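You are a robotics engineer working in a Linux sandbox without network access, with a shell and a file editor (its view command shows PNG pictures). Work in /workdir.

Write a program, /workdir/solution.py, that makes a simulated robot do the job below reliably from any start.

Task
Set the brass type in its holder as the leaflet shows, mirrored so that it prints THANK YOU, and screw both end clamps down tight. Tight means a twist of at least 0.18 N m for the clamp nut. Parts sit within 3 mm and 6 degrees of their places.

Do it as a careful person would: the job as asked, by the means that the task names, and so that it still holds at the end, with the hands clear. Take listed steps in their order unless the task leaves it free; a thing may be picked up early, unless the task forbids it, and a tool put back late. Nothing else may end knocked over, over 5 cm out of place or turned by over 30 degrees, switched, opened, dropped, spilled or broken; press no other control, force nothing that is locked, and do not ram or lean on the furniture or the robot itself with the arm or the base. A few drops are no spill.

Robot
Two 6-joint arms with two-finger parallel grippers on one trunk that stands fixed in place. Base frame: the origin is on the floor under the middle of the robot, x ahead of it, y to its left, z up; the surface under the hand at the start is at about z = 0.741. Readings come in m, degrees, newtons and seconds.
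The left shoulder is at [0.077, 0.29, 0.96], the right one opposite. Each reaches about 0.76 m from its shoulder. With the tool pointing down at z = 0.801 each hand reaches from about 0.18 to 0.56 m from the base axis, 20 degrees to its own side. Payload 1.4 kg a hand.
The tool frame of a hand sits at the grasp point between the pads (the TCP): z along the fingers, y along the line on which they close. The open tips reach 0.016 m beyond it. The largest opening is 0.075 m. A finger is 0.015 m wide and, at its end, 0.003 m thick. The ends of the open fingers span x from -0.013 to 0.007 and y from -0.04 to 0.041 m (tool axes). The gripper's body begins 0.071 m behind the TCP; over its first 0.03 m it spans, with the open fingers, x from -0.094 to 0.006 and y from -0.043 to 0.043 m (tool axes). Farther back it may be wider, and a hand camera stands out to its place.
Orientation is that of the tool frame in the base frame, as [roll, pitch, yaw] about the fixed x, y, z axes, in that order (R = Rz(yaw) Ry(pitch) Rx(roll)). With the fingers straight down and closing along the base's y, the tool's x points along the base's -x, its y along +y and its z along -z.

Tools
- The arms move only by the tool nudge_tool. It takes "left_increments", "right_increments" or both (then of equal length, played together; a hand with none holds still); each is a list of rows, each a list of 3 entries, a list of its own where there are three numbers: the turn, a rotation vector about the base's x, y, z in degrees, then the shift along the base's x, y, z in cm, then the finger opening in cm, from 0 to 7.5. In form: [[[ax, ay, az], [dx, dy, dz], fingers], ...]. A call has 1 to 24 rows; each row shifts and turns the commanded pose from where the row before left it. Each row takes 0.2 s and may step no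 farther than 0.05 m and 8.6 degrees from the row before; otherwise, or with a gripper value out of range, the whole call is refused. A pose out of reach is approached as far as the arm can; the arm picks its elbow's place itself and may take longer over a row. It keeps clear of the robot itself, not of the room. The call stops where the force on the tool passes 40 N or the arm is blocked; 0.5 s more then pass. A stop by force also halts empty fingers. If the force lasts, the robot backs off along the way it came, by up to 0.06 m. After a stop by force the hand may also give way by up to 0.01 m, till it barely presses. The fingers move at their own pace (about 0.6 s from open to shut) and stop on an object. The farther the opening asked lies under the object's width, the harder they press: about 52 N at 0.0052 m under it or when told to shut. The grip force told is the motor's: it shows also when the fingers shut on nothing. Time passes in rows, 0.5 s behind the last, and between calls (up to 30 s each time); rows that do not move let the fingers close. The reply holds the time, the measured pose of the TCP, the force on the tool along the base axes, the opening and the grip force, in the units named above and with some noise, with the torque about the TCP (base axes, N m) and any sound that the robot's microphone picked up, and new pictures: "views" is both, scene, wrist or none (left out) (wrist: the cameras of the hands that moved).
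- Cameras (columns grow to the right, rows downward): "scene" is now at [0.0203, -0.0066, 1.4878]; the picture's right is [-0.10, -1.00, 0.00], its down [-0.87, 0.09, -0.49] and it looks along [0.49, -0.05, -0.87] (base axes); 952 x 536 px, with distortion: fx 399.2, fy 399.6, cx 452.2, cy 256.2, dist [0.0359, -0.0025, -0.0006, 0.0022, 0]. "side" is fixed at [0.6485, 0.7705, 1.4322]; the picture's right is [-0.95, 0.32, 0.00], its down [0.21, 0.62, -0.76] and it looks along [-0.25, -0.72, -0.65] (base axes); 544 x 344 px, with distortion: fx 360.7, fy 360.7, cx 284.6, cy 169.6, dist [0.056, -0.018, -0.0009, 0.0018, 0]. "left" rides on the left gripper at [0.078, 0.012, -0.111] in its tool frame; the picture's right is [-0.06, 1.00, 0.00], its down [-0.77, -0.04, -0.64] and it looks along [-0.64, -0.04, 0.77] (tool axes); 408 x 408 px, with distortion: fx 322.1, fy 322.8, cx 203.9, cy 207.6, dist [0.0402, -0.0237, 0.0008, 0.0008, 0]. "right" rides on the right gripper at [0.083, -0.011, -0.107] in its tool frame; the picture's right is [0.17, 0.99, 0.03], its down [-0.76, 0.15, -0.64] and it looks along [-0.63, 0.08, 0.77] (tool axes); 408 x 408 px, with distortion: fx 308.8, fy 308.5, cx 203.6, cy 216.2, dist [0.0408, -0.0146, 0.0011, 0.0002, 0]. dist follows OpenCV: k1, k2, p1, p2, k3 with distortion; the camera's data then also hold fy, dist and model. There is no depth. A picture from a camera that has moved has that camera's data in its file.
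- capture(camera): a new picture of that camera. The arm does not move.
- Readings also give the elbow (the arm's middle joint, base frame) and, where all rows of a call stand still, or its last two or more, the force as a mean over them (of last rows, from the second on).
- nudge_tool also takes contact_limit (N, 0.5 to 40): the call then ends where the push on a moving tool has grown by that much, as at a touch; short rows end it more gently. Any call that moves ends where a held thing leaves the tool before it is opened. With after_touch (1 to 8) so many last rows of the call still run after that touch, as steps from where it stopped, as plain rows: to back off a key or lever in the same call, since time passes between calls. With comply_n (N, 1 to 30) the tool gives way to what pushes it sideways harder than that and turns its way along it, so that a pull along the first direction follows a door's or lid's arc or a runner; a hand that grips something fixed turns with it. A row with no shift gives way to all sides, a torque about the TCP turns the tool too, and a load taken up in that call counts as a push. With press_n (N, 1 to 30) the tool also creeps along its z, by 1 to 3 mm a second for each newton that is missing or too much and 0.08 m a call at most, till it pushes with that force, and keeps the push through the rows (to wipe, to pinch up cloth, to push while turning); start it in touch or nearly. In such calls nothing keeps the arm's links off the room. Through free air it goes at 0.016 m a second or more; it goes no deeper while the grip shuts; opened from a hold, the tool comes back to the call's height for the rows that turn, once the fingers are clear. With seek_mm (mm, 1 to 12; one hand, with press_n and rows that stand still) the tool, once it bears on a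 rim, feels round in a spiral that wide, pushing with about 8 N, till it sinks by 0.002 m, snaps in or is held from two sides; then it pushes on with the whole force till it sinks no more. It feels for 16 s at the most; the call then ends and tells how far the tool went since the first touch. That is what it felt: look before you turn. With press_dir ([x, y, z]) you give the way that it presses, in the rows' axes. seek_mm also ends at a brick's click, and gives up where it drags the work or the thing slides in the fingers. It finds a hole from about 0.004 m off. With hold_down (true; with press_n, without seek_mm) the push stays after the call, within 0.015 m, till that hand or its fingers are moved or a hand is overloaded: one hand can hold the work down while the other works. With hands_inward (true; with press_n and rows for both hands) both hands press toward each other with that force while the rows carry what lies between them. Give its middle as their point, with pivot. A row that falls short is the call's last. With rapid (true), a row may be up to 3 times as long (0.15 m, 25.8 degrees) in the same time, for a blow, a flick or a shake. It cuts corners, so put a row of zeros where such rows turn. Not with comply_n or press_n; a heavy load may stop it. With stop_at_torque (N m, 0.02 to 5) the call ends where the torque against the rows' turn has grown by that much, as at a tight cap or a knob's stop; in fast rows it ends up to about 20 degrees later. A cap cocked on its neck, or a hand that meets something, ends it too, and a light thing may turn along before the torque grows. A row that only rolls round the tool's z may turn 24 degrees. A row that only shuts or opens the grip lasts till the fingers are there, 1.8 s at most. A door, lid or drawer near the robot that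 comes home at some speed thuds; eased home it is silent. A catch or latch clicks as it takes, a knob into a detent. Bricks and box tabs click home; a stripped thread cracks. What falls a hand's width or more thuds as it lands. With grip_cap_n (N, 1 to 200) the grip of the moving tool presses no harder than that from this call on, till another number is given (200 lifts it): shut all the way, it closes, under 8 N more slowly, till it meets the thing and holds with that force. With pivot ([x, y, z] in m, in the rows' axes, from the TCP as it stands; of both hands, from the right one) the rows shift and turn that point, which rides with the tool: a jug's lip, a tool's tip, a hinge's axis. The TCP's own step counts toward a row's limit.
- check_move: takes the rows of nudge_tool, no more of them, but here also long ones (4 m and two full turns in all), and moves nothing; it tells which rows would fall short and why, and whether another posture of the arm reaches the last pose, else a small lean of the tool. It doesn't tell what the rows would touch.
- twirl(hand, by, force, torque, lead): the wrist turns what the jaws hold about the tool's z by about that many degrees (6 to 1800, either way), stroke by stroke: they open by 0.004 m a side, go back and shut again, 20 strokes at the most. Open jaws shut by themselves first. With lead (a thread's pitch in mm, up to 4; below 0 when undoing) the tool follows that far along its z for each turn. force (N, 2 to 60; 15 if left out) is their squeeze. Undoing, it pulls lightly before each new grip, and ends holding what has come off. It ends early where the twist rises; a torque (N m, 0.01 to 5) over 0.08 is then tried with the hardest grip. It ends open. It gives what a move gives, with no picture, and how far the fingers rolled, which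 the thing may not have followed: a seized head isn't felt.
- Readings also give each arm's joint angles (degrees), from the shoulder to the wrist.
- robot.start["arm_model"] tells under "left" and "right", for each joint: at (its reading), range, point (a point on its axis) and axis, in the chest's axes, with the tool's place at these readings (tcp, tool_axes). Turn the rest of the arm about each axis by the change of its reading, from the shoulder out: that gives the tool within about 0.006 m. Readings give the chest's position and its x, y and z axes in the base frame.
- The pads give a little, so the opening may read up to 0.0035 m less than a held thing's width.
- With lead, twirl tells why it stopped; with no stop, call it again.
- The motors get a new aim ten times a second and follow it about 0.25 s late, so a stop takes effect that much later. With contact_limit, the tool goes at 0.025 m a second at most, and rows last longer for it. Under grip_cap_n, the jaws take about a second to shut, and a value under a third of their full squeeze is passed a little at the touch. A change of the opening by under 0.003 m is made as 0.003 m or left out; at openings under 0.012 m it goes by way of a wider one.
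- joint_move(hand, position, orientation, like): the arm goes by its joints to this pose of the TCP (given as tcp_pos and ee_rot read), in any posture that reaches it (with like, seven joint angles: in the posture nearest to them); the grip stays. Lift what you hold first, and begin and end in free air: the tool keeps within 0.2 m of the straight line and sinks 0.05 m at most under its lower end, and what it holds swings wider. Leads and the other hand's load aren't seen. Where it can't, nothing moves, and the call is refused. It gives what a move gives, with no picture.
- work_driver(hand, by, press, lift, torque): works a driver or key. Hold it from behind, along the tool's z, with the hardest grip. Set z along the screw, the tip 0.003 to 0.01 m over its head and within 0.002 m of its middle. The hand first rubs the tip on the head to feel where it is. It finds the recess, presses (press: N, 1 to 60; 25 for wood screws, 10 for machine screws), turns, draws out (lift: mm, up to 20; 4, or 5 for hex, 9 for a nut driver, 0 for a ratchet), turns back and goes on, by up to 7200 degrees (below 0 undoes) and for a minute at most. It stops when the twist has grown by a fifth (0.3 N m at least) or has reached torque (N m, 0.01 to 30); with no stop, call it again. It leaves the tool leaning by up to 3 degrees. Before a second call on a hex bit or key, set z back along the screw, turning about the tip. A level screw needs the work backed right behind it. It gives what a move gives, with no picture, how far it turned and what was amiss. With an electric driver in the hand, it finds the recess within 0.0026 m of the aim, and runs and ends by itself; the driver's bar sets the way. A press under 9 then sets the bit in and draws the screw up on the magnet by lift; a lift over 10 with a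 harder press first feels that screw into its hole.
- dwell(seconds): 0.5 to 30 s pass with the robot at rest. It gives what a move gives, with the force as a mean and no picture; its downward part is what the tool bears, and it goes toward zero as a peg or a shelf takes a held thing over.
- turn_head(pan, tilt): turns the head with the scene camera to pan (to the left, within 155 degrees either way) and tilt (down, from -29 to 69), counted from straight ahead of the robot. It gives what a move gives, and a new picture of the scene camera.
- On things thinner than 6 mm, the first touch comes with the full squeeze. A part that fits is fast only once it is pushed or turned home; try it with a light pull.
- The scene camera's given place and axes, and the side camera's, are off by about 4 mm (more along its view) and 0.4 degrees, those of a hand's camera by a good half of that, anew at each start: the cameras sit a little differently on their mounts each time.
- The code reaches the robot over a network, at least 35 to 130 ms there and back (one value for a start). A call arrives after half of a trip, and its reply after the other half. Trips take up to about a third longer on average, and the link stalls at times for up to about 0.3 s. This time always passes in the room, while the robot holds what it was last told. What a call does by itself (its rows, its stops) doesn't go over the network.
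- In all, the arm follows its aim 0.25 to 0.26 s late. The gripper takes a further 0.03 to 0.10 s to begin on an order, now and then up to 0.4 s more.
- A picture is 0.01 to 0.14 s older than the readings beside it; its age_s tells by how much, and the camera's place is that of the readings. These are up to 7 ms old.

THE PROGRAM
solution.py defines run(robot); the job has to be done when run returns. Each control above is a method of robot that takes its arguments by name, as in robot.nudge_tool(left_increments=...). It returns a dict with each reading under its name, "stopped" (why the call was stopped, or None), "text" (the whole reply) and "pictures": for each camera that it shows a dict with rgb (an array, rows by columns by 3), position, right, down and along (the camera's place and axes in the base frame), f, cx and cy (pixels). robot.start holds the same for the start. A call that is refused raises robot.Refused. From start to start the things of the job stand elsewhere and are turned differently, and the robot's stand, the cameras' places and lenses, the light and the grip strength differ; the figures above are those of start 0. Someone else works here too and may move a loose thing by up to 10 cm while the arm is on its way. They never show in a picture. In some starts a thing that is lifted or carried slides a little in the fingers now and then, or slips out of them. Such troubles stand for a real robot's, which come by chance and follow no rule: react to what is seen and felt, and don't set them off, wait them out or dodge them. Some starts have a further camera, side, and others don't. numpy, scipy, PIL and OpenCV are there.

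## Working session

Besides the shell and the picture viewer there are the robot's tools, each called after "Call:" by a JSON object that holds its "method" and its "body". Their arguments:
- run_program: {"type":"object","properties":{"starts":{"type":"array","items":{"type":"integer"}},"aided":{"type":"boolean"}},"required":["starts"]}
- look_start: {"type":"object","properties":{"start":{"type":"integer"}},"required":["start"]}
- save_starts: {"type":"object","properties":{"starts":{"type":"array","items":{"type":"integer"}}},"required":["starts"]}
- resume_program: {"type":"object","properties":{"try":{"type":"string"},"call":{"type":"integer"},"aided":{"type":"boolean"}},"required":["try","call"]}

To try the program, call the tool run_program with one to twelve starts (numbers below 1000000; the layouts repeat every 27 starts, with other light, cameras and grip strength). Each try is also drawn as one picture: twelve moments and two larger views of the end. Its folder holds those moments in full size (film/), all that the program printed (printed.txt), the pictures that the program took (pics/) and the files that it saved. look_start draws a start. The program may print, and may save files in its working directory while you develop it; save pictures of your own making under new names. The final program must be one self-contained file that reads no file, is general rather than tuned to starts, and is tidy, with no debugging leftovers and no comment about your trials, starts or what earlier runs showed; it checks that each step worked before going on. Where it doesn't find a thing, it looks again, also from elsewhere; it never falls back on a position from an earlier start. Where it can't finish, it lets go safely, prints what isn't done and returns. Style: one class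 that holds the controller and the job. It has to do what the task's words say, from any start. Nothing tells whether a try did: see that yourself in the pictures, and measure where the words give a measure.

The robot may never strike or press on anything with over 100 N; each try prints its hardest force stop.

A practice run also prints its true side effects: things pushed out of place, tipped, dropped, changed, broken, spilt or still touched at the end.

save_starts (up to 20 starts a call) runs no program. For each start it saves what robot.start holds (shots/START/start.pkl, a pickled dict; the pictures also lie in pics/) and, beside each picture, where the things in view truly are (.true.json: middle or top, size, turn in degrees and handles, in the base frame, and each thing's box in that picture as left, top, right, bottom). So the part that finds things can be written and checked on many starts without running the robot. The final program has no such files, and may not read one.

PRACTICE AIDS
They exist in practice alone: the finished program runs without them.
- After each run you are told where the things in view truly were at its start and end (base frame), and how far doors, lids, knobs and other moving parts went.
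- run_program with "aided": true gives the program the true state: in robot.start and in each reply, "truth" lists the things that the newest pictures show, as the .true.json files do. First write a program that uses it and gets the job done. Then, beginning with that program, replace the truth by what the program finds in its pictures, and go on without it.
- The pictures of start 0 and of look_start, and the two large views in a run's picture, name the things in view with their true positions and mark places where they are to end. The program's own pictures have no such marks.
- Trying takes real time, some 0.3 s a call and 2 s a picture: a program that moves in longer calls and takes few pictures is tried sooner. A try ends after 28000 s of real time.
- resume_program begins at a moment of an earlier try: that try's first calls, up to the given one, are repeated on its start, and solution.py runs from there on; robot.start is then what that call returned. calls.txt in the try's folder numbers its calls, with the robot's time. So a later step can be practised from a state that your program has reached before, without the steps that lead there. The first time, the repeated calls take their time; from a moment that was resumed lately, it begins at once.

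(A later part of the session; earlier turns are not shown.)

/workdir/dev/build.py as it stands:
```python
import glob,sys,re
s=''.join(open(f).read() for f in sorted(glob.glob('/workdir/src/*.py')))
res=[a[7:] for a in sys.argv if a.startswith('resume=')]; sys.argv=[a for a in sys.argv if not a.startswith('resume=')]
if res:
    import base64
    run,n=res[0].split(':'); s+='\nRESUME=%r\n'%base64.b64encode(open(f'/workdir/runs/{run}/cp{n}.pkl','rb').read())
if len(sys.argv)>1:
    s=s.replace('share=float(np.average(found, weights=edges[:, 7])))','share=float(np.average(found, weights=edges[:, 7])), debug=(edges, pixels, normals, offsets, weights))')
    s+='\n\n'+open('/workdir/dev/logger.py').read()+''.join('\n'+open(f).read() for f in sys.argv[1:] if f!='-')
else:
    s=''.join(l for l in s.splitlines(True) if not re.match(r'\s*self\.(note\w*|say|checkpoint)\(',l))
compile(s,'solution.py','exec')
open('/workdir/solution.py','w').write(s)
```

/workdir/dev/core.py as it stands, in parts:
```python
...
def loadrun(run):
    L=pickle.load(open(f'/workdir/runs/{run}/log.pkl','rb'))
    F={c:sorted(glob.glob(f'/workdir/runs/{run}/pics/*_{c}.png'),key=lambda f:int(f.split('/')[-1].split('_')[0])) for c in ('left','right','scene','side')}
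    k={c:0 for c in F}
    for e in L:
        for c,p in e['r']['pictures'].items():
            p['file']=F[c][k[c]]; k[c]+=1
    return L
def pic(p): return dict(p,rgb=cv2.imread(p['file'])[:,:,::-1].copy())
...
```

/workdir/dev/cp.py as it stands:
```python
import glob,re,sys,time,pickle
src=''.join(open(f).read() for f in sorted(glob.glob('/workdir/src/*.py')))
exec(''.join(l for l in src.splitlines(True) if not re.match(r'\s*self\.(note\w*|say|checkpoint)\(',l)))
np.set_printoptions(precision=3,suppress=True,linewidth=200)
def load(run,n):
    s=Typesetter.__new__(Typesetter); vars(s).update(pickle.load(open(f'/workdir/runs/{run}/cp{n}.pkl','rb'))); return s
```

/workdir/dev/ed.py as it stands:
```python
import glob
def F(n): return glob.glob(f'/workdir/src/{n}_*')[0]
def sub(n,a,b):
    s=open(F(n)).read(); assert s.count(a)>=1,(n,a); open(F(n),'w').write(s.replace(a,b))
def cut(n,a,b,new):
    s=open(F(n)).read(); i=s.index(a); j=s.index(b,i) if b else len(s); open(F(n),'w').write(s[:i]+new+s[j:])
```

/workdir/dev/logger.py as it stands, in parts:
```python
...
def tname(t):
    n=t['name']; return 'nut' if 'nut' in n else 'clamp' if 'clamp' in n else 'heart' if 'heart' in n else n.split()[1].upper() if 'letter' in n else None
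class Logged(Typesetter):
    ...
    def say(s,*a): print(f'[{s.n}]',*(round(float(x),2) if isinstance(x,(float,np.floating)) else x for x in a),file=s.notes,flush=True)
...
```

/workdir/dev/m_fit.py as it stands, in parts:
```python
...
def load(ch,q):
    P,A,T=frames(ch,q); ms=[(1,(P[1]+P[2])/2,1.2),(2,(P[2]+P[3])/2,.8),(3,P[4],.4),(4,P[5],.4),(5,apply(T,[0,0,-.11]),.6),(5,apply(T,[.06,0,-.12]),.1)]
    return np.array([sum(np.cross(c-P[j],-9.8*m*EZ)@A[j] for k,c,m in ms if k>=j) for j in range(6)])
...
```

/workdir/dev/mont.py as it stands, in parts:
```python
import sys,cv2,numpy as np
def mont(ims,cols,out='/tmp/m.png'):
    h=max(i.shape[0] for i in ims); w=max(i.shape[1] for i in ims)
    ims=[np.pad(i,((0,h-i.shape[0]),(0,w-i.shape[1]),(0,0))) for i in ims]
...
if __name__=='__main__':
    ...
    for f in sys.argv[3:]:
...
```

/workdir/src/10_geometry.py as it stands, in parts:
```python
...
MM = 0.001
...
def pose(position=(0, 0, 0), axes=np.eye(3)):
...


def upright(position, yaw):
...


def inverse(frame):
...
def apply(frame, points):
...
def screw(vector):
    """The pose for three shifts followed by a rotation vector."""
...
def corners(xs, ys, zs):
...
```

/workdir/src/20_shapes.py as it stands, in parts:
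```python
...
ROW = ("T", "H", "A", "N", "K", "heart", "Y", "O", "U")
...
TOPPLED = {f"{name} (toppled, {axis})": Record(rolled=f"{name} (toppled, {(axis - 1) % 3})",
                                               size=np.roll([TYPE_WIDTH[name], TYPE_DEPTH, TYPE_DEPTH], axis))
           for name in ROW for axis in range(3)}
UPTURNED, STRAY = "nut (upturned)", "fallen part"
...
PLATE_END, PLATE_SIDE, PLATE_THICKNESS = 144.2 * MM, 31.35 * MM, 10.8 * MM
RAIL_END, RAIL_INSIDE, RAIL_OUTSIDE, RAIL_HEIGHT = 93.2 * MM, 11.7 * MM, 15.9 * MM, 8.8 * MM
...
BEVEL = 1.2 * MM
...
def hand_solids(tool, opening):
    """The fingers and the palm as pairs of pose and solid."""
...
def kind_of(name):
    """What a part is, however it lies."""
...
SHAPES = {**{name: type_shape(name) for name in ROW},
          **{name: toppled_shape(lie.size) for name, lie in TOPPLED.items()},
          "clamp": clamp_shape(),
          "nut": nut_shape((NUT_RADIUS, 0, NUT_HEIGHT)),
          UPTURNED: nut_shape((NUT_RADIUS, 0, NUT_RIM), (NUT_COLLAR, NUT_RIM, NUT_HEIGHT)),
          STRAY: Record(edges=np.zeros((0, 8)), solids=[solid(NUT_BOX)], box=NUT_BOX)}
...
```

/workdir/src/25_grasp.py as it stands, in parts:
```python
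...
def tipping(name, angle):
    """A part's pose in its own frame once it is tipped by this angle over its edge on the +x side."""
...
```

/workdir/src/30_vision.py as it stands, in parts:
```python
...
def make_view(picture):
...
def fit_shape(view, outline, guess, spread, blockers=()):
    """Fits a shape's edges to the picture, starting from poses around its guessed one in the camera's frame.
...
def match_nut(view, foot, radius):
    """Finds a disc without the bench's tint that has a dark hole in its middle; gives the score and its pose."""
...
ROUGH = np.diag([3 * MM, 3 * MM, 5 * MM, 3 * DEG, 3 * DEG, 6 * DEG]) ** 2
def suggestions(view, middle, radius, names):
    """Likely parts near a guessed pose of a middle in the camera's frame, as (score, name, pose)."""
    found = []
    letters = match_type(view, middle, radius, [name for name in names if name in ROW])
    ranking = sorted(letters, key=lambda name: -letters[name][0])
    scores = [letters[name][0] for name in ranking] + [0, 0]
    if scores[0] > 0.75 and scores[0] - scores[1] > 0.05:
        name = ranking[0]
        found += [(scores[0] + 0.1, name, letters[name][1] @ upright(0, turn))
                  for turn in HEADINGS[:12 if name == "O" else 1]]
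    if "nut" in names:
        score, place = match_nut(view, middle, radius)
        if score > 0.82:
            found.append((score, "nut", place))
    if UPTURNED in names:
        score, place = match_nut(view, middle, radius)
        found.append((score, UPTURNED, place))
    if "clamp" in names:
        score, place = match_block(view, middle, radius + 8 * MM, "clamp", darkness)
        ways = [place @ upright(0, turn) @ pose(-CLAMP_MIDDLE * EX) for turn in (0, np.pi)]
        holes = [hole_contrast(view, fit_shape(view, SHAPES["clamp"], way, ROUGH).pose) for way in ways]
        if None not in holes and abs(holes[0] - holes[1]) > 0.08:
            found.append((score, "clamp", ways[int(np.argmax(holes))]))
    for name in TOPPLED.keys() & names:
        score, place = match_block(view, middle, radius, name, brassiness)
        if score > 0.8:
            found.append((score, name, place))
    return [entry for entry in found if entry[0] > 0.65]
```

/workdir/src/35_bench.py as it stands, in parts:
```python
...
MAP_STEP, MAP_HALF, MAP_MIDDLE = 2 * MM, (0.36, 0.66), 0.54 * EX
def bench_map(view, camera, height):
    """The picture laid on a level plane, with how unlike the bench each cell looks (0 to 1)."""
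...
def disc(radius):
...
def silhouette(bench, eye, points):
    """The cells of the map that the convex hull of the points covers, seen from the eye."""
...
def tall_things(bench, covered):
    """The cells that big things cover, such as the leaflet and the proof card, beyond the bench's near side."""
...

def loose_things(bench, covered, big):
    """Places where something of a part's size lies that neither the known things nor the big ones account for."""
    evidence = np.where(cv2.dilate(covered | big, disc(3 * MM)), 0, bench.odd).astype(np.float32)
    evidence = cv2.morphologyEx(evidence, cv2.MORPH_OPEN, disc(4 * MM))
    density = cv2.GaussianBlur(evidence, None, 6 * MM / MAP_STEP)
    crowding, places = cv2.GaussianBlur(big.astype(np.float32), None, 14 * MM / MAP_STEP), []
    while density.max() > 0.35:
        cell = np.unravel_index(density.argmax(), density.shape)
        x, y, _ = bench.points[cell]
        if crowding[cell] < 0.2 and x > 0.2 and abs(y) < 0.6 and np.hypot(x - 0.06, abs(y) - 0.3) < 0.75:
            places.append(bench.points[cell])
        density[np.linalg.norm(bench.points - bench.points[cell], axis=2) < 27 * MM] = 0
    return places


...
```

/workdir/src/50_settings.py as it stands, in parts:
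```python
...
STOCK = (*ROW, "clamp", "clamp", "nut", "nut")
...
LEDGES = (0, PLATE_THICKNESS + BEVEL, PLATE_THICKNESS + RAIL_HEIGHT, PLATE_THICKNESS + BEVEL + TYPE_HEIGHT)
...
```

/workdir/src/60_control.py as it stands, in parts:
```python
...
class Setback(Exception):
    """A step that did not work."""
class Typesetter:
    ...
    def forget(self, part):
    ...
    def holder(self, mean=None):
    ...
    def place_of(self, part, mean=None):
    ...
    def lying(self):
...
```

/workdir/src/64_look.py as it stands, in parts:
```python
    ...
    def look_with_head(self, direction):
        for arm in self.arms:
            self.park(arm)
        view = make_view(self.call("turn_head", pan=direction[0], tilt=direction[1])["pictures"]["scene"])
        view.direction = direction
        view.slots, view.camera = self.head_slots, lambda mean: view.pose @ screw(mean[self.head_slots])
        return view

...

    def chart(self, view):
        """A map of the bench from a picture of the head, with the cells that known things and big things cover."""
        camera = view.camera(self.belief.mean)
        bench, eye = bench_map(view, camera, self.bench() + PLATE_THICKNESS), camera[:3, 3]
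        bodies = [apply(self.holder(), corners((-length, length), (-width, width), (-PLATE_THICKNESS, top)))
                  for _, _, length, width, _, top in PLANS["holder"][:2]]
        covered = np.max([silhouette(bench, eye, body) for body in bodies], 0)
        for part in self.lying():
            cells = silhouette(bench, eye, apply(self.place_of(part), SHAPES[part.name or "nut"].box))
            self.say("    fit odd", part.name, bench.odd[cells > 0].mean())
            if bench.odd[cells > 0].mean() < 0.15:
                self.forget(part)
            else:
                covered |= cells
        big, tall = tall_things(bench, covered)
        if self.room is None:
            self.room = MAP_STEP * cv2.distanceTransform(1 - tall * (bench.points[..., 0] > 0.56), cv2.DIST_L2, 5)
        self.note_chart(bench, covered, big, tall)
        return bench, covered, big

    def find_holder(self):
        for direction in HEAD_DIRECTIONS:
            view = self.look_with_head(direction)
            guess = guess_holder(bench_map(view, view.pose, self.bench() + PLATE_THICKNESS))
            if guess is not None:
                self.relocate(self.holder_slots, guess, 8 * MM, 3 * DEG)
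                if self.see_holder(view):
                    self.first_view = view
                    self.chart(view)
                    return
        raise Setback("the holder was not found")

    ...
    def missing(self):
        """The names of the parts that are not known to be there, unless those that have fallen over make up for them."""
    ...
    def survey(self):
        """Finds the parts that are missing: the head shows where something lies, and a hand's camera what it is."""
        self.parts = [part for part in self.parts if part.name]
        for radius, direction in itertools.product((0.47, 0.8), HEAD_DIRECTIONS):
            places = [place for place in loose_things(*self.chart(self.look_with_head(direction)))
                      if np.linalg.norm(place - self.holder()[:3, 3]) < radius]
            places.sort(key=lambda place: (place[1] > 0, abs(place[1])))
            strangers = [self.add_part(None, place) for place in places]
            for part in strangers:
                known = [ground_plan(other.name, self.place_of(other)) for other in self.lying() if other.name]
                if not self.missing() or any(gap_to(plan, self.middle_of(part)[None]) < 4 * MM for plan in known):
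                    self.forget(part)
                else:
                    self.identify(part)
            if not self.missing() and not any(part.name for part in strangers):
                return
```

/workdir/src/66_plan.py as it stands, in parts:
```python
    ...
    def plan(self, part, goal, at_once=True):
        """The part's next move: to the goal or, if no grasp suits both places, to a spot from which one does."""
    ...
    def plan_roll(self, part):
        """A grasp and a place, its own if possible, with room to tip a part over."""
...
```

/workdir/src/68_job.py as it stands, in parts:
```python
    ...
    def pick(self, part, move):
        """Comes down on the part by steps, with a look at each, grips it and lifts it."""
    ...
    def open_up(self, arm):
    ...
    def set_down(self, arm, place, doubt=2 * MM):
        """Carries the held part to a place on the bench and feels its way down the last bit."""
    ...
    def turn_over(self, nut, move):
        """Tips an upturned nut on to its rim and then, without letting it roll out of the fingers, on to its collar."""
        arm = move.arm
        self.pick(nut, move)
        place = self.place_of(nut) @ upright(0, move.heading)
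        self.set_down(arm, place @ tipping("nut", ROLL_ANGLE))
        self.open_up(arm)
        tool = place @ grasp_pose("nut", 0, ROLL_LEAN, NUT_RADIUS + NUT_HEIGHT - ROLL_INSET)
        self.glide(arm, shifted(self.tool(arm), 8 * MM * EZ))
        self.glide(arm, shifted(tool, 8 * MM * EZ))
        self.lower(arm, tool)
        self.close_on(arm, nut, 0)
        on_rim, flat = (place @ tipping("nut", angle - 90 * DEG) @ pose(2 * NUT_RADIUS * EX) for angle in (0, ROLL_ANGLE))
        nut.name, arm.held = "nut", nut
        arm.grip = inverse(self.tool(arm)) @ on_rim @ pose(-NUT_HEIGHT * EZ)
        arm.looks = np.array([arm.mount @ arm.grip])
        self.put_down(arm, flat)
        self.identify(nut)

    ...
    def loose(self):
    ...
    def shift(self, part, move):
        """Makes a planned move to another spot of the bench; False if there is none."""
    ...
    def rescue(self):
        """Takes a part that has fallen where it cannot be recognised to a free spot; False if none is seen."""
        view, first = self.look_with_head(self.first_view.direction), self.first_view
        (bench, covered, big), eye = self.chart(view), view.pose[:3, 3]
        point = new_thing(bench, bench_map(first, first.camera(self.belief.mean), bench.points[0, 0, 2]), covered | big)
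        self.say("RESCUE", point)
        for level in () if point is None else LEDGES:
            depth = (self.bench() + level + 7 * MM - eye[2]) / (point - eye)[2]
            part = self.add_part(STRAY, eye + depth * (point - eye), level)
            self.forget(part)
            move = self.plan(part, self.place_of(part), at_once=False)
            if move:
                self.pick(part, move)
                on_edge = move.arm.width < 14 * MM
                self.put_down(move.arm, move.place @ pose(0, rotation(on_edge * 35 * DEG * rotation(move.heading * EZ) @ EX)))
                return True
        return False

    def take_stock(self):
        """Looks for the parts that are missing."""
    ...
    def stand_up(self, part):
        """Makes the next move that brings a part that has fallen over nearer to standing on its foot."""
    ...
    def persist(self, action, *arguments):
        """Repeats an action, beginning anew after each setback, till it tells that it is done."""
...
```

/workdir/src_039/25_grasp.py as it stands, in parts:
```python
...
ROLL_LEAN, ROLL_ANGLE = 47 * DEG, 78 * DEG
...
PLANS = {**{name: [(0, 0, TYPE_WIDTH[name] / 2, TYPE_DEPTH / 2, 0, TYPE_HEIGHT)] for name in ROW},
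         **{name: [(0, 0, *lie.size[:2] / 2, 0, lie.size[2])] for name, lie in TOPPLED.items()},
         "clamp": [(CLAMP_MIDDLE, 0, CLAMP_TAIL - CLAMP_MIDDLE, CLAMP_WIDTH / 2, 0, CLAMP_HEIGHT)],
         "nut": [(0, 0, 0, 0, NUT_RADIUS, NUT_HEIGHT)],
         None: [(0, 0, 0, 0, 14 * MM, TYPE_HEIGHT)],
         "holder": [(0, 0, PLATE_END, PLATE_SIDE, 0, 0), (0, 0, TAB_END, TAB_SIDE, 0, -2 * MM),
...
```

View /tmp/m.png

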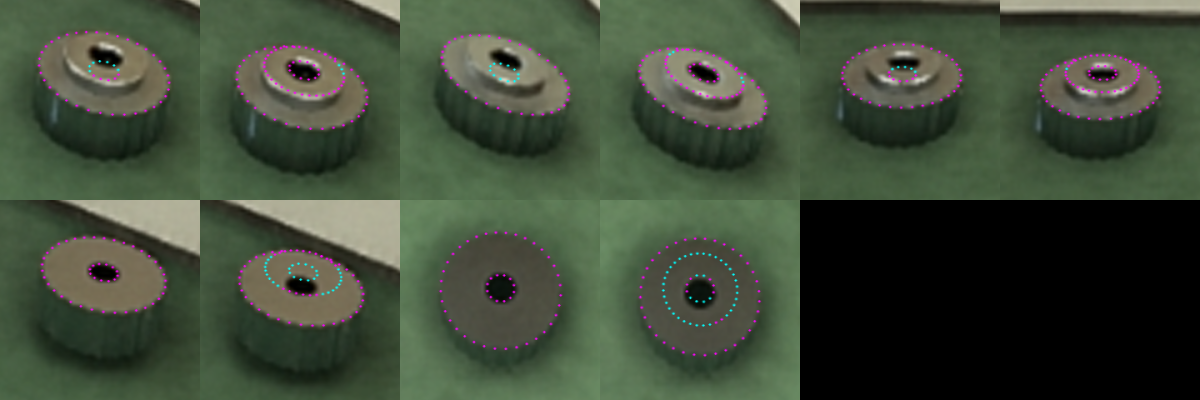

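```bash
cd /workdir/dev; python3 - <<'EOF'
from ed import *
cut(30,'''    if "nut" in names:''','''    if "clamp" in names:''','''    if "nut" in map(kind_of, names):
        score, place = match_nut(view, middle, radius)
        if fit_shape(view, SHAPES[UPTURNED], place, ROUGH).share > 0.85:
            found.append((score, UPTURNED, place))
        elif score > 0.82:
            found.append((score, "nut", place))
''')
EOF
cat > t_rec.py <<'EOF'
from core import *
import os
out=[]
for r in sorted(glob.glob('/workdir/runs/'+sys.argv[1]+'_*')):
    L=loadrun(r.split('/')[-1])
    for e in L:
        for f in e['fits']:
            if f['tag'].startswith('recognise'):
                name=f['tag'][10:]; (h,p),=e['r']['pictures'].items(); v=make_view(pic(p)); v.blockers=hand_solids(e['mount'][h],e['width'][h]); cam=e['camera']
                mid=inverse(cam)@pose(apply(cam@f['pose'],(*PLANS[name][0][:2],0)))
                ks={'heart','T',kind_of(name)}
                names={kind_of(name),'nut',*(n for n in TOPPLED if kind_of(n) in ks)}
                fits=[(fit_shape(v,SHAPES[n],g,ROUGH).share,s,n) for s,n,g in suggestions(v,mid,.016,names)]
                fits=sorted([(round(sh/2+s,2),n,round(s,2),round(sh,2)) for sh,s,n in fits if sh>.62],reverse=True)
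                up=fit_shape(v,SHAPES[UPTURNED],match_nut(v,mid,.016)[1],ROUGH).share if name=='nut' else 0
                out.append((r[-11:],e['n'],name,fits,round(up,2)))
pickle.dump(out,open(f'/tmp/rec{sys.argv[2]}.pkl','wb'))
EOF
(timeout 560 python3 t_rec.py '03[79]' a &  timeout 560 python3 t_rec.py '03[48]' b; wait); python3 - <<'EOF'
import pickle
o=pickle.load(open('/tmp/reca.pkl','rb'))+pickle.load(open('/tmp/recb.pkl','rb')); print(len(o))
m=[]
for r,n,name,f,up in o:
    same=lambda x:x==name or 'topp' in x and 'topp' in name
    a=[x for x in f if same(x[1])]; b=[x for x in f if not same(x[1])]
    m.append((round((a[0][0] if a else 0)-(b[0][0] if b else 0),2),r,n,name,a[:1],b[:1]))
for x in sorted(m)[:22]: print(*x)
print(sorted(x[4] for x in o)[-12:])
EOF
```

```text
586
-0.22 039_start56 968 heart [(1.2, 'heart', 0.88, 0.62)] [(1.42, 'T (toppled, 0)', 0.97, 0.9)]
-0.07 034_start41 65 Y [(1.32, 'Y', 0.93, 0.78)] [(1.39, 'Y (toppled, 1)', 0.95, 0.88)]
-0.06 039_start35 24 T [(1.32, 'T', 0.87, 0.91)] [(1.38, 'T (toppled, 1)', 0.93, 0.91)]
-0.03 037_start51 42 O [(1.33, 'O', 0.93, 0.81)] [(1.36, 'O (toppled, 2)', 0.89, 0.94)]
-0.01 034_start41 28 A [(1.39, 'A', 0.95, 0.87)] [(1.4, 'A (toppled, 0)', 0.94, 0.92)]
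0.0 034_start37 24 H [(1.4, 'H', 0.95, 0.9)] [(1.4, 'heart (toppled, 2)', 0.91, 0.98)]
0.0 039_start39 43 H [(1.4, 'H', 0.95, 0.91)] [(1.4, 'H (toppled, 1)', 0.93, 0.94)]
0.01 034_start35 24 T [(1.39, 'T', 0.92, 0.93)] [(1.38, 'T (toppled, 1)', 0.92, 0.93)]
0.01 037_start68 42 K [(1.42, 'K', 0.96, 0.92)] [(1.41, 'T (toppled, 1)', 0.95, 0.93)]
0.01 039_start39 49 N [(1.38, 'N', 0.93, 0.89)] [(1.37, 'N (toppled, 1)', 0.89, 0.97)]
0.02 034_start35 57 N [(1.39, 'N', 0.92, 0.94)] [(1.37, 'N (toppled, 1)', 0.91, 0.93)]
0.02 034_start40 40 A [(1.4, 'A', 0.96, 0.89)] [(1.38, 'A (toppled, 1)', 0.91, 0.94)]
0.02 034_start41 38 Y [(1.4, 'Y', 0.96, 0.86)] [(1.38, 'Y (toppled, 1)', 0.94, 0.87)]
0.02 034_start44 30 K [(1.38, 'K', 0.94, 0.9)] [(1.36, 'K (toppled, 1)', 0.9, 0.93)]
0.02 037_start50 42 Y [(1.39, 'Y', 0.93, 0.92)] [(1.37, 'Y (toppled, 1)', 0.9, 0.95)]
0.02 037_start51 796 O [(1.37, 'O', 0.93, 0.87)] [(1.35, 'heart (toppled, 2)', 0.89, 0.92)]
0.02 039_start35 26 H [(1.43, 'H', 0.96, 0.93)] [(1.41, 'H (toppled, 1)', 0.91, 1.0)]
0.02 039_start57 36 K [(1.4, 'K', 0.96, 0.89)] [(1.38, 'K (toppled, 1)', 0.92, 0.92)]
0.02 37_start115 46 K [(1.46, 'K', 0.98, 0.97)] [(1.44, 'K (toppled, 1)', 0.94, 1.0)]
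0.02 37_start147 100 H [(1.4, 'H', 0.95, 0.9)] [(1.38, 'H (toppled, 1)', 0.93, 0.9)]
0.03 034_start42 44 N [(1.46, 'N', 1.0, 0.91)] [(1.43, 'heart (toppled, 2)', 0.93, 0.98)]
0.03 038_start50 44 Y [(1.38, 'Y', 0.92, 0.92)] [(1.35, 'Y (toppled, 2)', 0.87, 0.95)]
[0.64, 0.64, 0.64, 0.65, 0.67, 0.67, 0.67, 0.67, 0.68, 0.68, 0.69, 0.7]
```

```bash
cd /workdir/dev; python3 - <<'EOF'
from ed import *
sub(30,'ROUGH).share > 0.85','ROUGH).share > 0.82')
sub(30,'''        if score > 0.8:
            found.append((score, name, place))''','''        if score > 0.8:
            found.append((score - 0.12, name, place))''')
EOF
cat > x_flip.py <<'EOF'
class G(Logged):
    def true(s,name): return [(t['centre'],t['yaw'],t['tilt']) for t in s.truth if tname(t)==name]
    def work(s):
        s.persist(s.prepare); s.persist(s.gather)
        k=int(abs(s.robot.start['left_tcp_pos'][0])*1e4)
        nut=[p for p in s.parts if p.name=='nut'][k%2]
        def flip():
            m=s.plan_roll(nut)
            if not m.final: s.shift(nut,s.plan(nut,m.place)); return False
            s.turn_over(nut,m); return True
        print('flip',s.persist(flip),nut.name,s.n,[t[2] for t in s.true('nut')]); s.forget(nut)
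        def right():
            s.take_stock()
            if s.missing(): raise Setback('not found')
            p=[p for p in s.loose() if p.name not in STOCK]
            if not p: return True
            s.stand_up(p[0]); s.say('TRUE',p[0].name,s.true(kind_of(p[0].name)))
        print('back',s.persist(right),s.n,[t[2] for t in s.true('nut')])
        name=ROW[k%9]; mode=k%5; part=[p for p in s.parts if p.name==name][0]
        goal=s.holder()@[upright((0,0,BEVEL),0),upright((.03,.006,RAIL_HEIGHT),0),upright((-.04,.034,BEVEL),.3),upright((0,-.02,RAIL_HEIGHT),.2),upright((-.05,0,RAIL_HEIGHT),.7)][mode]
        def strand():
            m=s.plan(part,goal)
            if not m.final: s.shift(part,m); return False
            s.pick(part,m); s.set_down(m.arm,m.place); s.open_up(m.arm); s.forget(part); return True
        print('strand',name,mode,s.persist(strand),s.n,s.true(name))
        print('back',s.persist(right),s.n,s.true(name)); s.persist(s.stand_back)
JOB=G
EOF
cd ..; python3 dev/build.py dev/x_flip.py
```

```text
(no output)
```

Call:
{"method": "run_program", "body": {"starts": [47,55,39,56,54,58], "aided": true}}

```text
start 47: the program ran to its end; ended at 738 s after 515 calls; force stops 0; side effects: none; picture: runs/040_start47/film.png
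truly, at the start (base frame, m): letter t type middle [0.453, -0.308, 0.742], turned -101.0 degrees; letter h type middle [0.446, 0.489, 0.742], turned 116.0 degrees; letter a type middle [0.442, -0.098, 0.742], turned -42.0 degrees; letter n type middle [0.334, -0.048, 0.742], turned 179.0 degrees; letter k type middle [0.448, 0.268, 0.742], turned -8.0 degrees; heart type middle [0.492, 0.226, 0.742], turned 162.0 degrees; letter y type middle [0.522, 0.32, 0.742], turned 108.0 degrees; letter o type middle [0.236, 0.11, 0.742], turned -54.0 degrees; letter u type middle [0.346, -0.203, 0.742], turned -39.0 degrees; end clamp middle [0.357, 0.148, 0.736], turned -138.0 degrees; end clamp middle [0.547, 0.098, 0.736], turned -117.0 degrees; clamp nut middle [0.494, -0.18, 0.737], turned -166.0 degrees; clamp nut middle [0.558, 0.002, 0.737], turned 138.0 degrees; leaflet middle [0.664, 0.36, 0.863], turned -84.0 degrees
truly, at the end (base frame, m): letter t type middle [0.453, -0.308, 0.742], turned -101.0 degrees; letter h type middle [0.446, 0.489, 0.742], turned 116.0 degrees; letter a type middle [0.456, 0.082, 0.754], turned -84.0 degrees; letter n type middle [0.334, -0.048, 0.742], turned 179.0 degrees; letter k type middle [0.448, 0.268, 0.742], turned -8.0 degrees; heart type middle [0.492, 0.226, 0.742], turned 162.0 degrees; letter y type middle [0.522, 0.32, 0.742], turned 108.0 degrees; letter o type middle [0.236, 0.11, 0.742], turned -54.0 degrees; letter u type middle [0.346, -0.203, 0.742], turned -39.0 degrees; end clamp middle [0.357, 0.148, 0.736], turned -138.0 degrees; end clamp middle [0.547, 0.098, 0.736], turned -117.0 degrees; clamp nut middle [0.494, -0.18, 0.737], turned -166.0 degrees; clamp nut middle [0.399, -0.224, 0.737], turned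 117.0 degrees; leaflet middle [0.664, 0.36, 0.863], turned -84.0 degrees
Setback: there is no free way for the right arm
Setback: there is no free way for the right arm
Setback: there is no free way for the right arm
Setback: there is no free way for the right arm
Setback: there is no free way for the right arm
Setback: there is no free way for the right arm
Setback: there is no free way for the right arm
Setback: there is no free way for the right arm
Setback: there is no free way for the right arm
Setback: stopped in row 6 (right hand): the held thing left the tool; the commanded pose is now the measured one
flip False nut 341 [0, 0]
Setback: the nut (upturned) was not gripped
back True 394 [0, 0]
strand A 0 True 422 [([0.453, 0.082, 0.779], -84.0, 0)]
Setback: not found
Setback: not found
Setback: not found
Setback: not found
Setback: not found
Setback: not found
Setback: not found
Setback: not found
Setback: not found
Setback: not found
back False 515 [([0.456, 0.082, 0.754], -84.0, 0)]
calls 515 pics 185 t 738 real 745 cpu 70

start 55: the program ran to its end; ended at 1724 s after 974 calls; force stops 0; side effects: none; picture: runs/040_start55/film.png
truly, at the start (base frame, m): letter t type middle [0.521, -0.174, 0.75], turned -25.0 degrees; letter h type middle [0.403, -0.1, 0.75], turned 166.0 degrees; letter a type middle [0.511, 0.405, 0.75], turned -177.0 degrees; letter n type middle [0.54, 0.335, 0.75], turned -124.0 degrees; letter k type middle [0.386, 0.085, 0.75], turned 124.0 degrees; heart type middle [0.581, -0.155, 0.75], turned -24.0 degrees; letter y type middle [0.585, 0.132, 0.75], turned 126.0 degrees; letter o type middle [0.654, 0.224, 0.75], turned -45.0 degrees; letter u type middle [0.568, 0.171, 0.75], turned -171.0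 degrees; end clamp middle [0.429, 0.037, 0.744], turned -71.0 degrees; end clamp middle [0.573, 0.469, 0.744], turned 119.0 degrees; clamp nut middle [0.441, -0.132, 0.745], turned -153.0 degrees; clamp nut middle [0.54, -0.254, 0.745], turned 118.0 degrees
truly, at the end (base frame, m): letter t type middle [0.521, -0.174, 0.75], turned -25.0 degrees; letter h type middle [0.403, -0.1, 0.75], turned 166.0 degrees; letter a type middle [0.511, 0.405, 0.75], turned -177.0 degrees; letter n type middle [0.54, 0.335, 0.75], turned -124.0 degrees; letter k type middle [0.493, 0.084, 0.765], turned -97.0 degrees; heart type middle [0.581, -0.155, 0.75], turned -24.0 degrees; letter y type middle [0.585, 0.132, 0.75], turned 126.0 degrees; letter o type middle [0.654, 0.224, 0.75], turned -45.0 degrees; letter u type middle [0.568, 0.171, 0.75], turned -171.0 degrees; end clamp middle [0.429, 0.037, 0.744], turned -71.0 degrees; end clamp middle [0.573, 0.469, 0.744], turned 119.0 degrees; clamp nut middle [0.441, -0.132, 0.745], turned -153.0 degrees; clamp nut middle [0.4, -0.198, 0.752], turned 62.0 degrees; glitter jar middle [0.654, -0.54, 0.767], turned -119.0 degrees
Setback: the nut was not gripped
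flip True nut 186 [0, 90]
Setback: not found
Setback: not found
Setback: not found
Setback: not found
Setback: not found
Setback: not found
Setback: not found
Setback: not found
Setback: not found
Setback: not found
back False 604 [0, 90]
strand K 0 True 627 [([0.492, 0.087, 0.785], -96.0, 1)]
Setback: not found
Setback: not found
Setback: not found
Setback: not found
Setback: not found
Setback: not found
Setback: not found
Setback: not found
Setback: not found
Setback: not found
back False 974 [([0.493, 0.084, 0.765], -97.0, 28)]
calls 974 pics 480 t 1724 real 1600 cpu 212

start 39: the program ran to its end; ended at 981 s after 660 calls; force stops 0; side effects: none; picture: runs/040_start39/film.png
truly, at the start (base frame, m): letter t type middle [0.465, -0.002, 0.749], turned 127.0 degrees; letter h type middle [0.706, 0.021, 0.749], turned 133.0 degrees; letter a type middle [0.384, -0.001, 0.749], turned -121.0 degrees; letter n type middle [0.651, 0.283, 0.749], turned -75.0 degrees; letter k type middle [0.555, -0.167, 0.749], turned -80.0 degrees; heart type middle [0.645, 0.146, 0.749], turned -129.0 degrees; letter y type middle [0.418, 0.298, 0.749], turned 111.0 degrees; letter o type middle [0.513, -0.305, 0.749], turned 126.0 degrees; letter u type middle [0.6, 0.299, 0.749], turned -168.0 degrees; end clamp middle [0.505, -0.398, 0.742], turned 85.0 degrees; end clamp middle [0.453, 0.083, 0.742], turned -151.0 degrees; clamp nut middle [0.486, 0.373, 0.743], turned 103.0 degrees; clamp nut middle [0.394, -0.21, 0.743], turned 157.0 degrees
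truly, at the end (base frame, m): letter t type middle [0.414, -0.026, 0.749], turned 124.0 degrees; letter h type middle [0.369, -0.164, 0.749], turned 46.0 degrees; letter a type middle [0.384, -0.001, 0.749], turned -121.0 degrees; letter n type middle [0.546, 0.015, 0.761], turned 85.0 degrees; letter k type middle [0.553, -0.168, 0.749], turned -79.0 degrees; heart type middle [0.325, -0.003, 0.749], turned -135.0 degrees; letter y type middle [0.418, 0.298, 0.749], turned 111.0 degrees; letter o type middle [0.513, -0.305, 0.749], turned 126.0 degrees; letter u type middle [0.6, 0.299, 0.749], turned -168.0 degrees; end clamp middle [0.505, -0.398, 0.742], turned 85.0 degrees; end clamp middle [0.453, 0.083, 0.742], turned -151.0 degrees; clamp nut middle [0.486, 0.373, 0.743], turned 103.0 degrees; clamp nut middle [0.408, -0.198, 0.743], turned 152.0 degrees
Setback: there is no free way for the right arm
Setback: there is no free way for the right arm
Setback: there is no free way for the right arm
Setback: there is no free way for the right arm
Setback: there is no free way for the right arm
Setback: there is no free way for the right arm
Setback: there is no free way for the right arm
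Setback: there is no free way for the right arm
Setback: there is no free way for the right arm
Setback: there is no free way for the right arm
flip False nut 414 [0, 0]
back True 436 [0, 0]
strand N 0 True 491 [([0.545, 0.017, 0.792], 85.0, 1)]
Setback: not found
Setback: not found
Setback: not found
Setback: not found
Setback: not found
Setback: not found
Setback: not found
Setback: not found
Setback: not found
Setback: not found
back False 660 [([0.546, 0.015, 0.761], 85.0, 0)]
calls 660 pics 223 t 981 real 970 cpu 95

start 56: the program ran to its end; ended at 1121 s after 750 calls; force stops 0; side effects: none; picture: runs/040_start56/film.png
truly, at the start (base frame, m): letter t type middle [0.328, -0.044, 0.753], turned 154.0 degrees; letter h type middle [0.581, 0.067, 0.753], turned 82.0 degrees; letter a type middle [0.425, -0.025, 0.753], turned -116.0 degrees; letter n type middle [0.61, -0.333, 0.753], turned -32.0 degrees; letter k type middle [0.437, -0.252, 0.753], turned -79.0 degrees; heart type middle [0.556, -0.146, 0.753], turned 53.0 degrees; letter y type middle [0.403, 0.05, 0.753], turned -108.0 degrees; letter o type middle [0.335, 0.004, 0.753], turned 135.0 degrees; letter u type middle [0.625, -0.171, 0.753], turned 36.0 degrees; end clamp middle [0.348, -0.296, 0.747], turned 103.0 degrees; end clamp middle [0.505, 0.29, 0.747], turned 108.0 degrees; clamp nut middle [0.607, -0.396, 0.747], turned 67.0 degrees; clamp nut middle [0.529, -0.283, 0.747], turned -168.0 degrees
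truly, at the end (base frame, m): 
flip True nut (upturned) 135 [180, 0]
Setback: there is no free way for the right arm
Setback: there is no free way for the right arm
Setback: there is no free way for the right arm
Setback: there is no free way for the right arm
Setback: there is no free way for the right arm
Setback: there is no free way for the right arm
Setback: there is no free way for the right arm
Setback: there is no free way for the right arm
Setback: there is no free way for the right arm
Setback: there is no free way for the right arm
back False 395 [180, 0]
strand T 1 True 435 [([0.328, -0.044, 0.753], 154.0, 0)]
Setback: the fallen part was not gripped
Setback: the fallen part was not gripped
Setback: the fallen part was not gripped
Setback: the fallen part was not gripped
Setback: the fallen part was not gripped
Setback: the fallen part was not gripped
Setback: the fallen part was not gripped
Setback: the fallen part was not gripped
Setback: the fallen part was not gripped
Setback: the fallen part was not gripped
back False 745 [([0.328, -0.044, 0.753], 154.0, 0)]
calls 750 pics 217 t 1120 real 1025 cpu 85

start 54: the program ran to its end; ended at 926 s after 644 calls; force stops 0; side effects: none; picture: runs/040_start54/film.png
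truly, at the start (base frame, m): letter t type middle [0.441, 0.245, 0.752], turned -104.0 degrees; letter h type middle [0.341, -0.052, 0.752], turned 72.0 degrees; letter a type middle [0.357, 0.162, 0.752], turned 87.0 degrees; letter n type middle [0.454, -0.304, 0.752], turned 43.0 degrees; letter k type middle [0.259, -0.16, 0.752], turned 57.0 degrees; heart type middle [0.606, 0.135, 0.752], turned -130.0 degrees; letter y type middle [0.614, -0.141, 0.752], turned -157.0 degrees; letter o type middle [0.536, -0.016, 0.752], turned -7.0 degrees; letter u type middle [0.465, 0.355, 0.752], turned -119.0 degrees; end clamp middle [0.339, -0.099, 0.746], turned -20.0 degrees; end clamp middle [0.309, 0.184, 0.746], turned -151.0 degrees; clamp nut middle [0.578, -0.199, 0.747], turned 157.0 degrees; clamp nut middle [0.337, 0.075, 0.747], turned -122.0 degrees; proof card middle [0.741, -0.192, 0.847], turned -85.0 degrees
truly, at the end (base frame, m): letter t type middle [0.441, 0.245, 0.752], turned -104.0 degrees; letter h type middle [0.341, -0.052, 0.752], turned 72.0 degrees; letter a type middle [0.357, 0.162, 0.752], turned 87.0 degrees; letter n type middle [0.454, -0.304, 0.752], turned 43.0 degrees; letter k type middle [0.259, -0.16, 0.752], turned 57.0 degrees; heart type middle [0.606, 0.135, 0.752], turned -130.0 degrees; letter y type middle [0.443, 0.014, 0.764], turned -90.0 degrees; letter o type middle [0.536, -0.016, 0.752], turned -7.0 degrees; letter u type middle [0.465, 0.355, 0.752], turned -119.0 degrees; end clamp middle [0.339, -0.099, 0.746], turned -20.0 degrees; end clamp middle [0.309, 0.184, 0.746], turned -151.0 degrees; clamp nut middle [0.578, -0.199, 0.747], turned 157.0 degrees; clamp nut middle [0.322, 0.02, 0.747],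 turned -129.0 degrees; glitter jar middle [0.651, -0.606, 0.769], turned -133.0 degrees
Setback: there is no free way for the left arm
Setback: there is no free way for the left arm
Setback: there is no free way for the left arm
Setback: there is no free way for the left arm
Setback: there is no free way for the left arm
Setback: there is no free way for the left arm
Setback: there is no free way for the left arm
Setback: there is no free way for the left arm
Setback: there is no free way for the left arm
Setback: there is no free way for the left arm
flip False nut 318 [0, 1]
back True 342 [0, 0]
strand Y 0 True 366 [([0.437, 0.01, 0.786], -91.0, 1)]
Setback: the fallen part was not gripped
Setback: the fallen part was not gripped
Setback: the fallen part was not gripped
Setback: the fallen part was not gripped
Setback: the fallen part was not gripped
Setback: the fallen part was not gripped
Setback: the fallen part was not gripped
Setback: the fallen part was not gripped
Setback: the fallen part was not gripped
Setback: the fallen part was not gripped
back False 639 [([0.443, 0.014, 0.764], -90.0, 0)]
calls 644 pics 195 t 926 real 892 cpu 105

start 58: the program ran to its end; ended at 1792 s after 1115 calls; force stops 0; side effects: none; picture: runs/040_start58/film.png
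truly, at the start (base frame, m): letter t type middle [0.573, -0.262, 0.743], turned 55.0 degrees; letter h type middle [0.533, 0.041, 0.743], turned -97.0 degrees; letter a type middle [0.358, 0.126, 0.743], turned 51.0 degrees; letter n type middle [0.544, -0.02, 0.743], turned -127.0 degrees; letter k type middle [0.519, 0.24, 0.743], turned 109.0 degrees; heart type middle [0.642, -0.007, 0.743], turned 74.0 degrees; letter y type middle [0.57, 0.208, 0.743], turned 79.0 degrees; letter o type middle [0.35, -0.167, 0.743], turned -3.0 degrees; letter u type middle [0.582, -0.187, 0.743], turned -108.0 degrees; end clamp middle [0.439, -0.182, 0.737], turned -122.0 degrees; end clamp middle [0.581, 0.098, 0.737], turned 165.0 degrees; clamp nut middle [0.622, -0.135, 0.737], turned -177.0 degrees; clamp nut middle [0.538, -0.162, 0.737], turned -79.0 degrees
truly, at the end (base frame, m): letter t type middle [0.573, -0.262, 0.743], turned 55.0 degrees; letter h type middle [0.533, 0.041, 0.743], turned -97.0 degrees; letter a type middle [0.358, 0.126, 0.743], turned 51.0 degrees; letter n type middle [0.544, -0.02, 0.743], turned -127.0 degrees; letter k type middle [0.488, 0.026, 0.758], turned -87.0 degrees; heart type middle [0.319, 0.003, 0.743], turned 0.0 degrees; letter y type middle [0.637, 0.16, 0.743], turned 84.0 degrees; letter o type middle [0.35, -0.167, 0.743], turned -3.0 degrees; letter u type middle [0.582, -0.187, 0.743], turned -108.0 degrees; end clamp middle [0.439, -0.182, 0.737], turned -122.0 degrees; end clamp middle [0.581, 0.098, 0.737], turned 165.0 degrees; clamp nut middle [0.376, -0.005, 0.744], turned 157.0 degrees; clamp nut middle [0.538, -0.162, 0.737], turned -79.0 degrees
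Setback: there is no free way for the right arm
Setback: there is no free way for the right arm
Setback: there is no free way for the right arm
Setback: there is no free way for the right arm
Setback: there is no free way for the right arm
Setback: there is no free way for the right arm
Setback: there is no free way for the right arm
Setback: there is no free way for the right arm
Setback: stopped in row 8 (right hand): the held thing left the tool; the commanded pose is now the measured one
Setback: the nut is not where it was
flip False nut 351 [180, 0]
Setback: there is no free way for the right arm
Setback: there is no free way for the right arm
Setback: there is no free way for the right arm
Setback: there is no free way for the right arm
Setback: there is no free way for the right arm
Setback: there is no free way for the right arm
Setback: there is no free way for the right arm
Setback: there is no free way for the right arm
Setback: there is no free way for the right arm
Setback: stopped in row 6 (right hand): the held thing left the tool; the commanded pose is now the measured one
back False 628 [180, 0]
strand K 1 True 660 [([0.494, 0.028, 0.788], -87.0, 1)]
Setback: not found
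Setback: not found
Setback: not found
Setback: not found
Setback: not found
Setback: not found
Setback: not found
Setback: not found
Setback: not found
Setback: not found
back False 1115 [([0.488, 0.026, 0.758], -87.0, 32)]
calls 1115 pics 362 t 1792 real 1589 cpu 159
```

```bash
cd /workdir/runs; for s in 47 39 56 54 58 55; do echo == $s; grep -h "MOVE nut\|SETBACK\|RESCUE\|MOVE fallen" 040_start$s/notes.txt | awk '{k=$2 $3 $4; if (c[k]++<2) print}' | cut -c1-110; done; grep -A14 "MOVE fallen" 040_start54/notes.txt | grep -v lower | head -8;  grep -A24 "MOVE fallen" 040_start56/notes.txt | grep -v lower | head -8
```

```text
== 47
[53] MOVE nut right 30.0 29.0 0.0 True 1.95
[82] MOVE nut right 225.0 47.0 0.2 True 3.4
[97] SETBACK there is no free way for the right arm
[123] SETBACK there is no free way for the right arm
[341] SETBACK stopped in row 6 (right hand): the held thing left the tool; the commanded pose is now the measu
[353] MOVE nut (upturned) right 30.0 47.0 0.2 True 3.0
[383] SETBACK the nut (upturned) was not gripped
[434] RESCUE None
[434] SETBACK not found
[443] RESCUE None
[443] SETBACK not found
== 39
[138] MOVE nut right 315.0 47.0 0.2 True 3.4
[154] SETBACK there is no free way for the right arm
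[167] MOVE nut right 285.0 47.0 0.2 True 4.76
[181] SETBACK there is no free way for the right arm
[509] RESCUE None
[509] SETBACK not found
[524] RESCUE None
[524] SETBACK not found
== 56
[53] MOVE nut right 345.0 22.0 0.0 True 1.07
[83] MOVE nut right 345.0 47.0 0.2 True 2.83
[143] MOVE nut (upturned) right 75.0 47.0 0.2 True 3.43
[156] SETBACK there is no free way for the right arm
[169] MOVE nut (upturned) right 105.0 47.0 0.2 True 2.74
[183] SETBACK there is no free way for the right arm
[451] RESCUE [ 0.4 -0.7  0.8]
[451] MOVE fallen part right 345.0 22.0 0.0 False 3.82
[466] SETBACK the fallen part was not gripped
[484] RESCUE [ 0.4 -0.7  0.8]
[484] MOVE fallen part right 345.0 22.0 0.0 False 3.82
[495] SETBACK the fallen part was not gripped
== 54
[53] MOVE nut left 240.0 47.0 0.2 True 2.94
[67] SETBACK there is no free way for the left arm
[80] MOVE nut left 240.0 47.0 0.2 True 3.0
[95] SETBACK there is no free way for the left arm
[378] RESCUE [ 0.5 -0.7  0.8]
[378] MOVE fallen part right 315.0 22.0 0.0 False 4.15
[392] SETBACK the fallen part was not gripped
[406] RESCUE [ 0.5 -0.7  0.8]
[406] MOVE fallen part right 315.0 22.0 0.0 False 4.15
[419] SETBACK the fallen part was not gripped
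== 58
[86] MOVE nut right 15.0 29.0 0.0 False 5.22
[114] MOVE nut right 315.0 47.0 0.2 True 3.82
[128] SETBACK there is no free way for the right arm
[155] SETBACK there is no free way for the right arm
[345] SETBACK stopped in row 8 (right hand): the held thing left the tool; the commanded pose is now the measu
[351] SETBACK the nut is not where it was
[360] MOVE nut (upturned) right 315.0 47.0 0.2 True 3.07
[387] MOVE nut (upturned) right 315.0 47.0 0.2 True 4.12
[628] SETBACK stopped in row 6 (right hand): the held thing left the tool; the commanded pose is now the measu
[708] RESCUE None
[708] SETBACK not found
[759] RESCUE None
[759] SETBACK not found
== 55
[53] MOVE nut right 105.0 15.0 0.0 True 0.72
[80] MOVE nut right 330.0 47.0 0.2 True 2.29
[119] SETBACK the nut was not gripped
[225] RESCUE None
[225] SETBACK not found
[262] RESCUE None
[262] SETBACK not found
[378] MOVE fallen part right 315.0 22.0 0.0 False 4.15
[391]   grasp error [-0.7  0.8 -1.7  0.4 -0.3 -0.1]
[392]   width 0.0 25.4
[392] SETBACK the fallen part was not gripped
[392] CHECKPOINT right 
[398]     fit odd O 0.78
[398]     fit odd H 0.81
--
[451] MOVE fallen part right 345.0 22.0 0.0 False 3.82
[465]   grasp error [-0.7  0.1 -2.5 -0.  -0.3  0.3]
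[466]   width 0.0 25.4
[466] SETBACK the fallen part was not gripped
[466] CHECKPOINT right 
[472]     fit odd A 0.87
[472]     fit odd heart 0.79
[472]     fit odd U 0.78
```

```bash
cd /workdir/dev; python3 - <<'EOF'
from ed import *
sub(68,'''self.set_down(arm, place @ tipping("nut", ROLL_ANGLE))''','''self.set_down(arm, place @ tipping("nut", ROLL_ANGLE) @ upright(0, -move.heading))''')
cut(35,'''def loose_things(''',None,'''def changes(bench, earlier):
    """The cells of the holder and of the once bare bench where something lies that an earlier map does not show."""
    now, then = (np.log(cv2.GaussianBlur(each.image, None, 1).clip(0) + 8) for each in (bench, earlier))
    changed = np.ptp(now - then, axis=2) + 0.3 * np.abs(now - then).mean(2) > 0.25
    return changed & (bench.odd > 0.5) & ((earlier.odd < 0.5) | bench.holder)


def loose_things(bench, evidence):
    """Places where something of a part's size shows that neither the known parts nor the big things account for."""
    evidence = np.where(cv2.dilate(bench.parts | bench.big, disc(3 * MM)), 0, evidence).astype(np.float32)
    evidence = cv2.morphologyEx(evidence, cv2.MORPH_OPEN, disc(4 * MM))
    density = cv2.GaussianBlur(evidence, None, 6 * MM / MAP_STEP)
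    crowding, places = cv2.GaussianBlur(bench.big.astype(np.float32), None, 14 * MM / MAP_STEP), []
    while density.max() > 0.35:
        cell = np.unravel_index(density.argmax(), density.shape)
        x, y, _ = bench.points[cell]
        if crowding[cell] < 0.2 and x > 0.2 and abs(y) < 0.6 and np.hypot(x - 0.06, abs(y) - 0.3) < 0.75:
            places.append(bench.points[cell])
        density[np.linalg.norm(bench.points - bench.points[cell], axis=2) < 27 * MM] = 0
    return places
''')
cut(64,'''    def chart(self, view):''','''    def find_holder''','''    def chart(self, view):
        """A map from a picture of the head, with the cells that the holder, the known parts and big things cover."""
        camera = view.camera(self.belief.mean)
        bench, eye = bench_map(view, camera, self.bench() + PLATE_THICKNESS), camera[:3, 3]
        bodies = [apply(self.holder(), corners((-length, length), (-width, width), (-PLATE_THICKNESS, top)))
                  for _, _, length, width, _, top in PLANS["holder"][:2]]
        holder = np.max([silhouette(bench, eye, body) for body in bodies], 0)
        bench.holder, bench.parts = cv2.dilate(holder, disc(3 * MM)) > 0, 0 * holder
        for part in self.lying():
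            cells = silhouette(bench, eye, apply(self.place_of(part), SHAPES[part.name or "nut"].box))
            if bench.odd[cells > 0].mean() < 0.15:
                self.forget(part)
            else:
                bench.parts |= cells
        bench.big, tall = tall_things(bench, holder | bench.parts)
        if self.room is None:
            self.room = MAP_STEP * cv2.distanceTransform(1 - tall * (bench.points[..., 0] > 0.56), cv2.DIST_L2, 5)
        return bench

''')
sub(64,'''            places = [place for place in loose_things(*self.chart(self.look_with_head(direction)))
''','''            bench = self.chart(self.look_with_head(direction))
            places = [place for place in loose_things(bench, bench.odd * ~bench.holder)
''')
cut(68,'''        view, first = self.look_with_head(self.first''','''            depth = ''','''        first, bench = self.first_view, self.chart(self.look_with_head(self.first_view.direction))
        eye, earlier = first.pose[:3, 3], bench_map(first, first.camera(self.belief.mean), bench.points[0, 0, 2])
        for point, level in itertools.product(loose_things(bench, changes(bench, earlier)), LEDGES):
            self.say("RESCUE", point * 1e3, level * 1e3)
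''')
EOF
cat > t_res.py <<'EOF'
from cp import *
import core,os
for run in sys.argv[1:]:
    L=core.loadrun(run); E=[e for e in L if e['name']=='turn_head']
    cps=sorted(int(f[2:-4]) for f in os.listdir('/workdir/runs/'+run) if f.startswith('cp'))
    s=load(run,cps[-2]); ims=[]
    def V(e):
        v=make_view(core.pic(e['r']['pictures']['scene'])); v.camera=lambda m:v.pose@screw(m[s.head_slots]); return v
    b=[e for e in E if e['kw']==E[0]['kw']][-1]; first=V(E[0]); bench=s.chart(V(b)); earlier=bench_map(first,first.camera(s.belief.mean),bench.points[0,0,2])
    c=changes(bench,earlier); print(run,s.missing(),loose_things(bench,c),[t['centre'] for t in b['r']['truth'] if core.tname(t) in s.missing()],(c&(bench.parts==0)).sum())
EOF
python3 t_res.py 039_start39 040_start{47,55,39,56,54,58} 039_start56 039_start58
```

```text
039_start39 ['N'] [array([0.554, 0.042, 0.752])] [[0.548, 0.038, 0.761]] 279
040_start47 ['A'] [array([0.462 , 0.082 , 0.7432])] [[0.456, 0.082, 0.754]] 191
040_start55 ['K', 'nut'] [array([0.502, 0.086, 0.75 ])] [[0.493, 0.084, 0.765], [0.441, -0.132, 0.745], [0.4, -0.198, 0.752]] 220
040_start39 ['N'] [array([0.55  , 0.014 , 0.7494])] [[0.546, 0.015, 0.761]] 217
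040_start56 ['T', 'nut'] [array([ 0.486 , -0.072 ,  0.7534])] [] 192
040_start54 ['Y'] [array([0.448 , 0.014 , 0.7547])] [[0.443, 0.014, 0.764]] 207
040_start58 ['K', 'nut'] [array([0.496 , 0.024 , 0.7434])] [[0.488, 0.026, 0.758], [0.376, -0.005, 0.744], [0.538, -0.162, 0.737]] 146
039_start56 ['K'] [] [[0.397, -0.217, 0.753]] 74
039_start58 [] [array([0.404 , 0.204 , 0.7436]), array([0.42  , 0.226 , 0.7436])] [] 282
```

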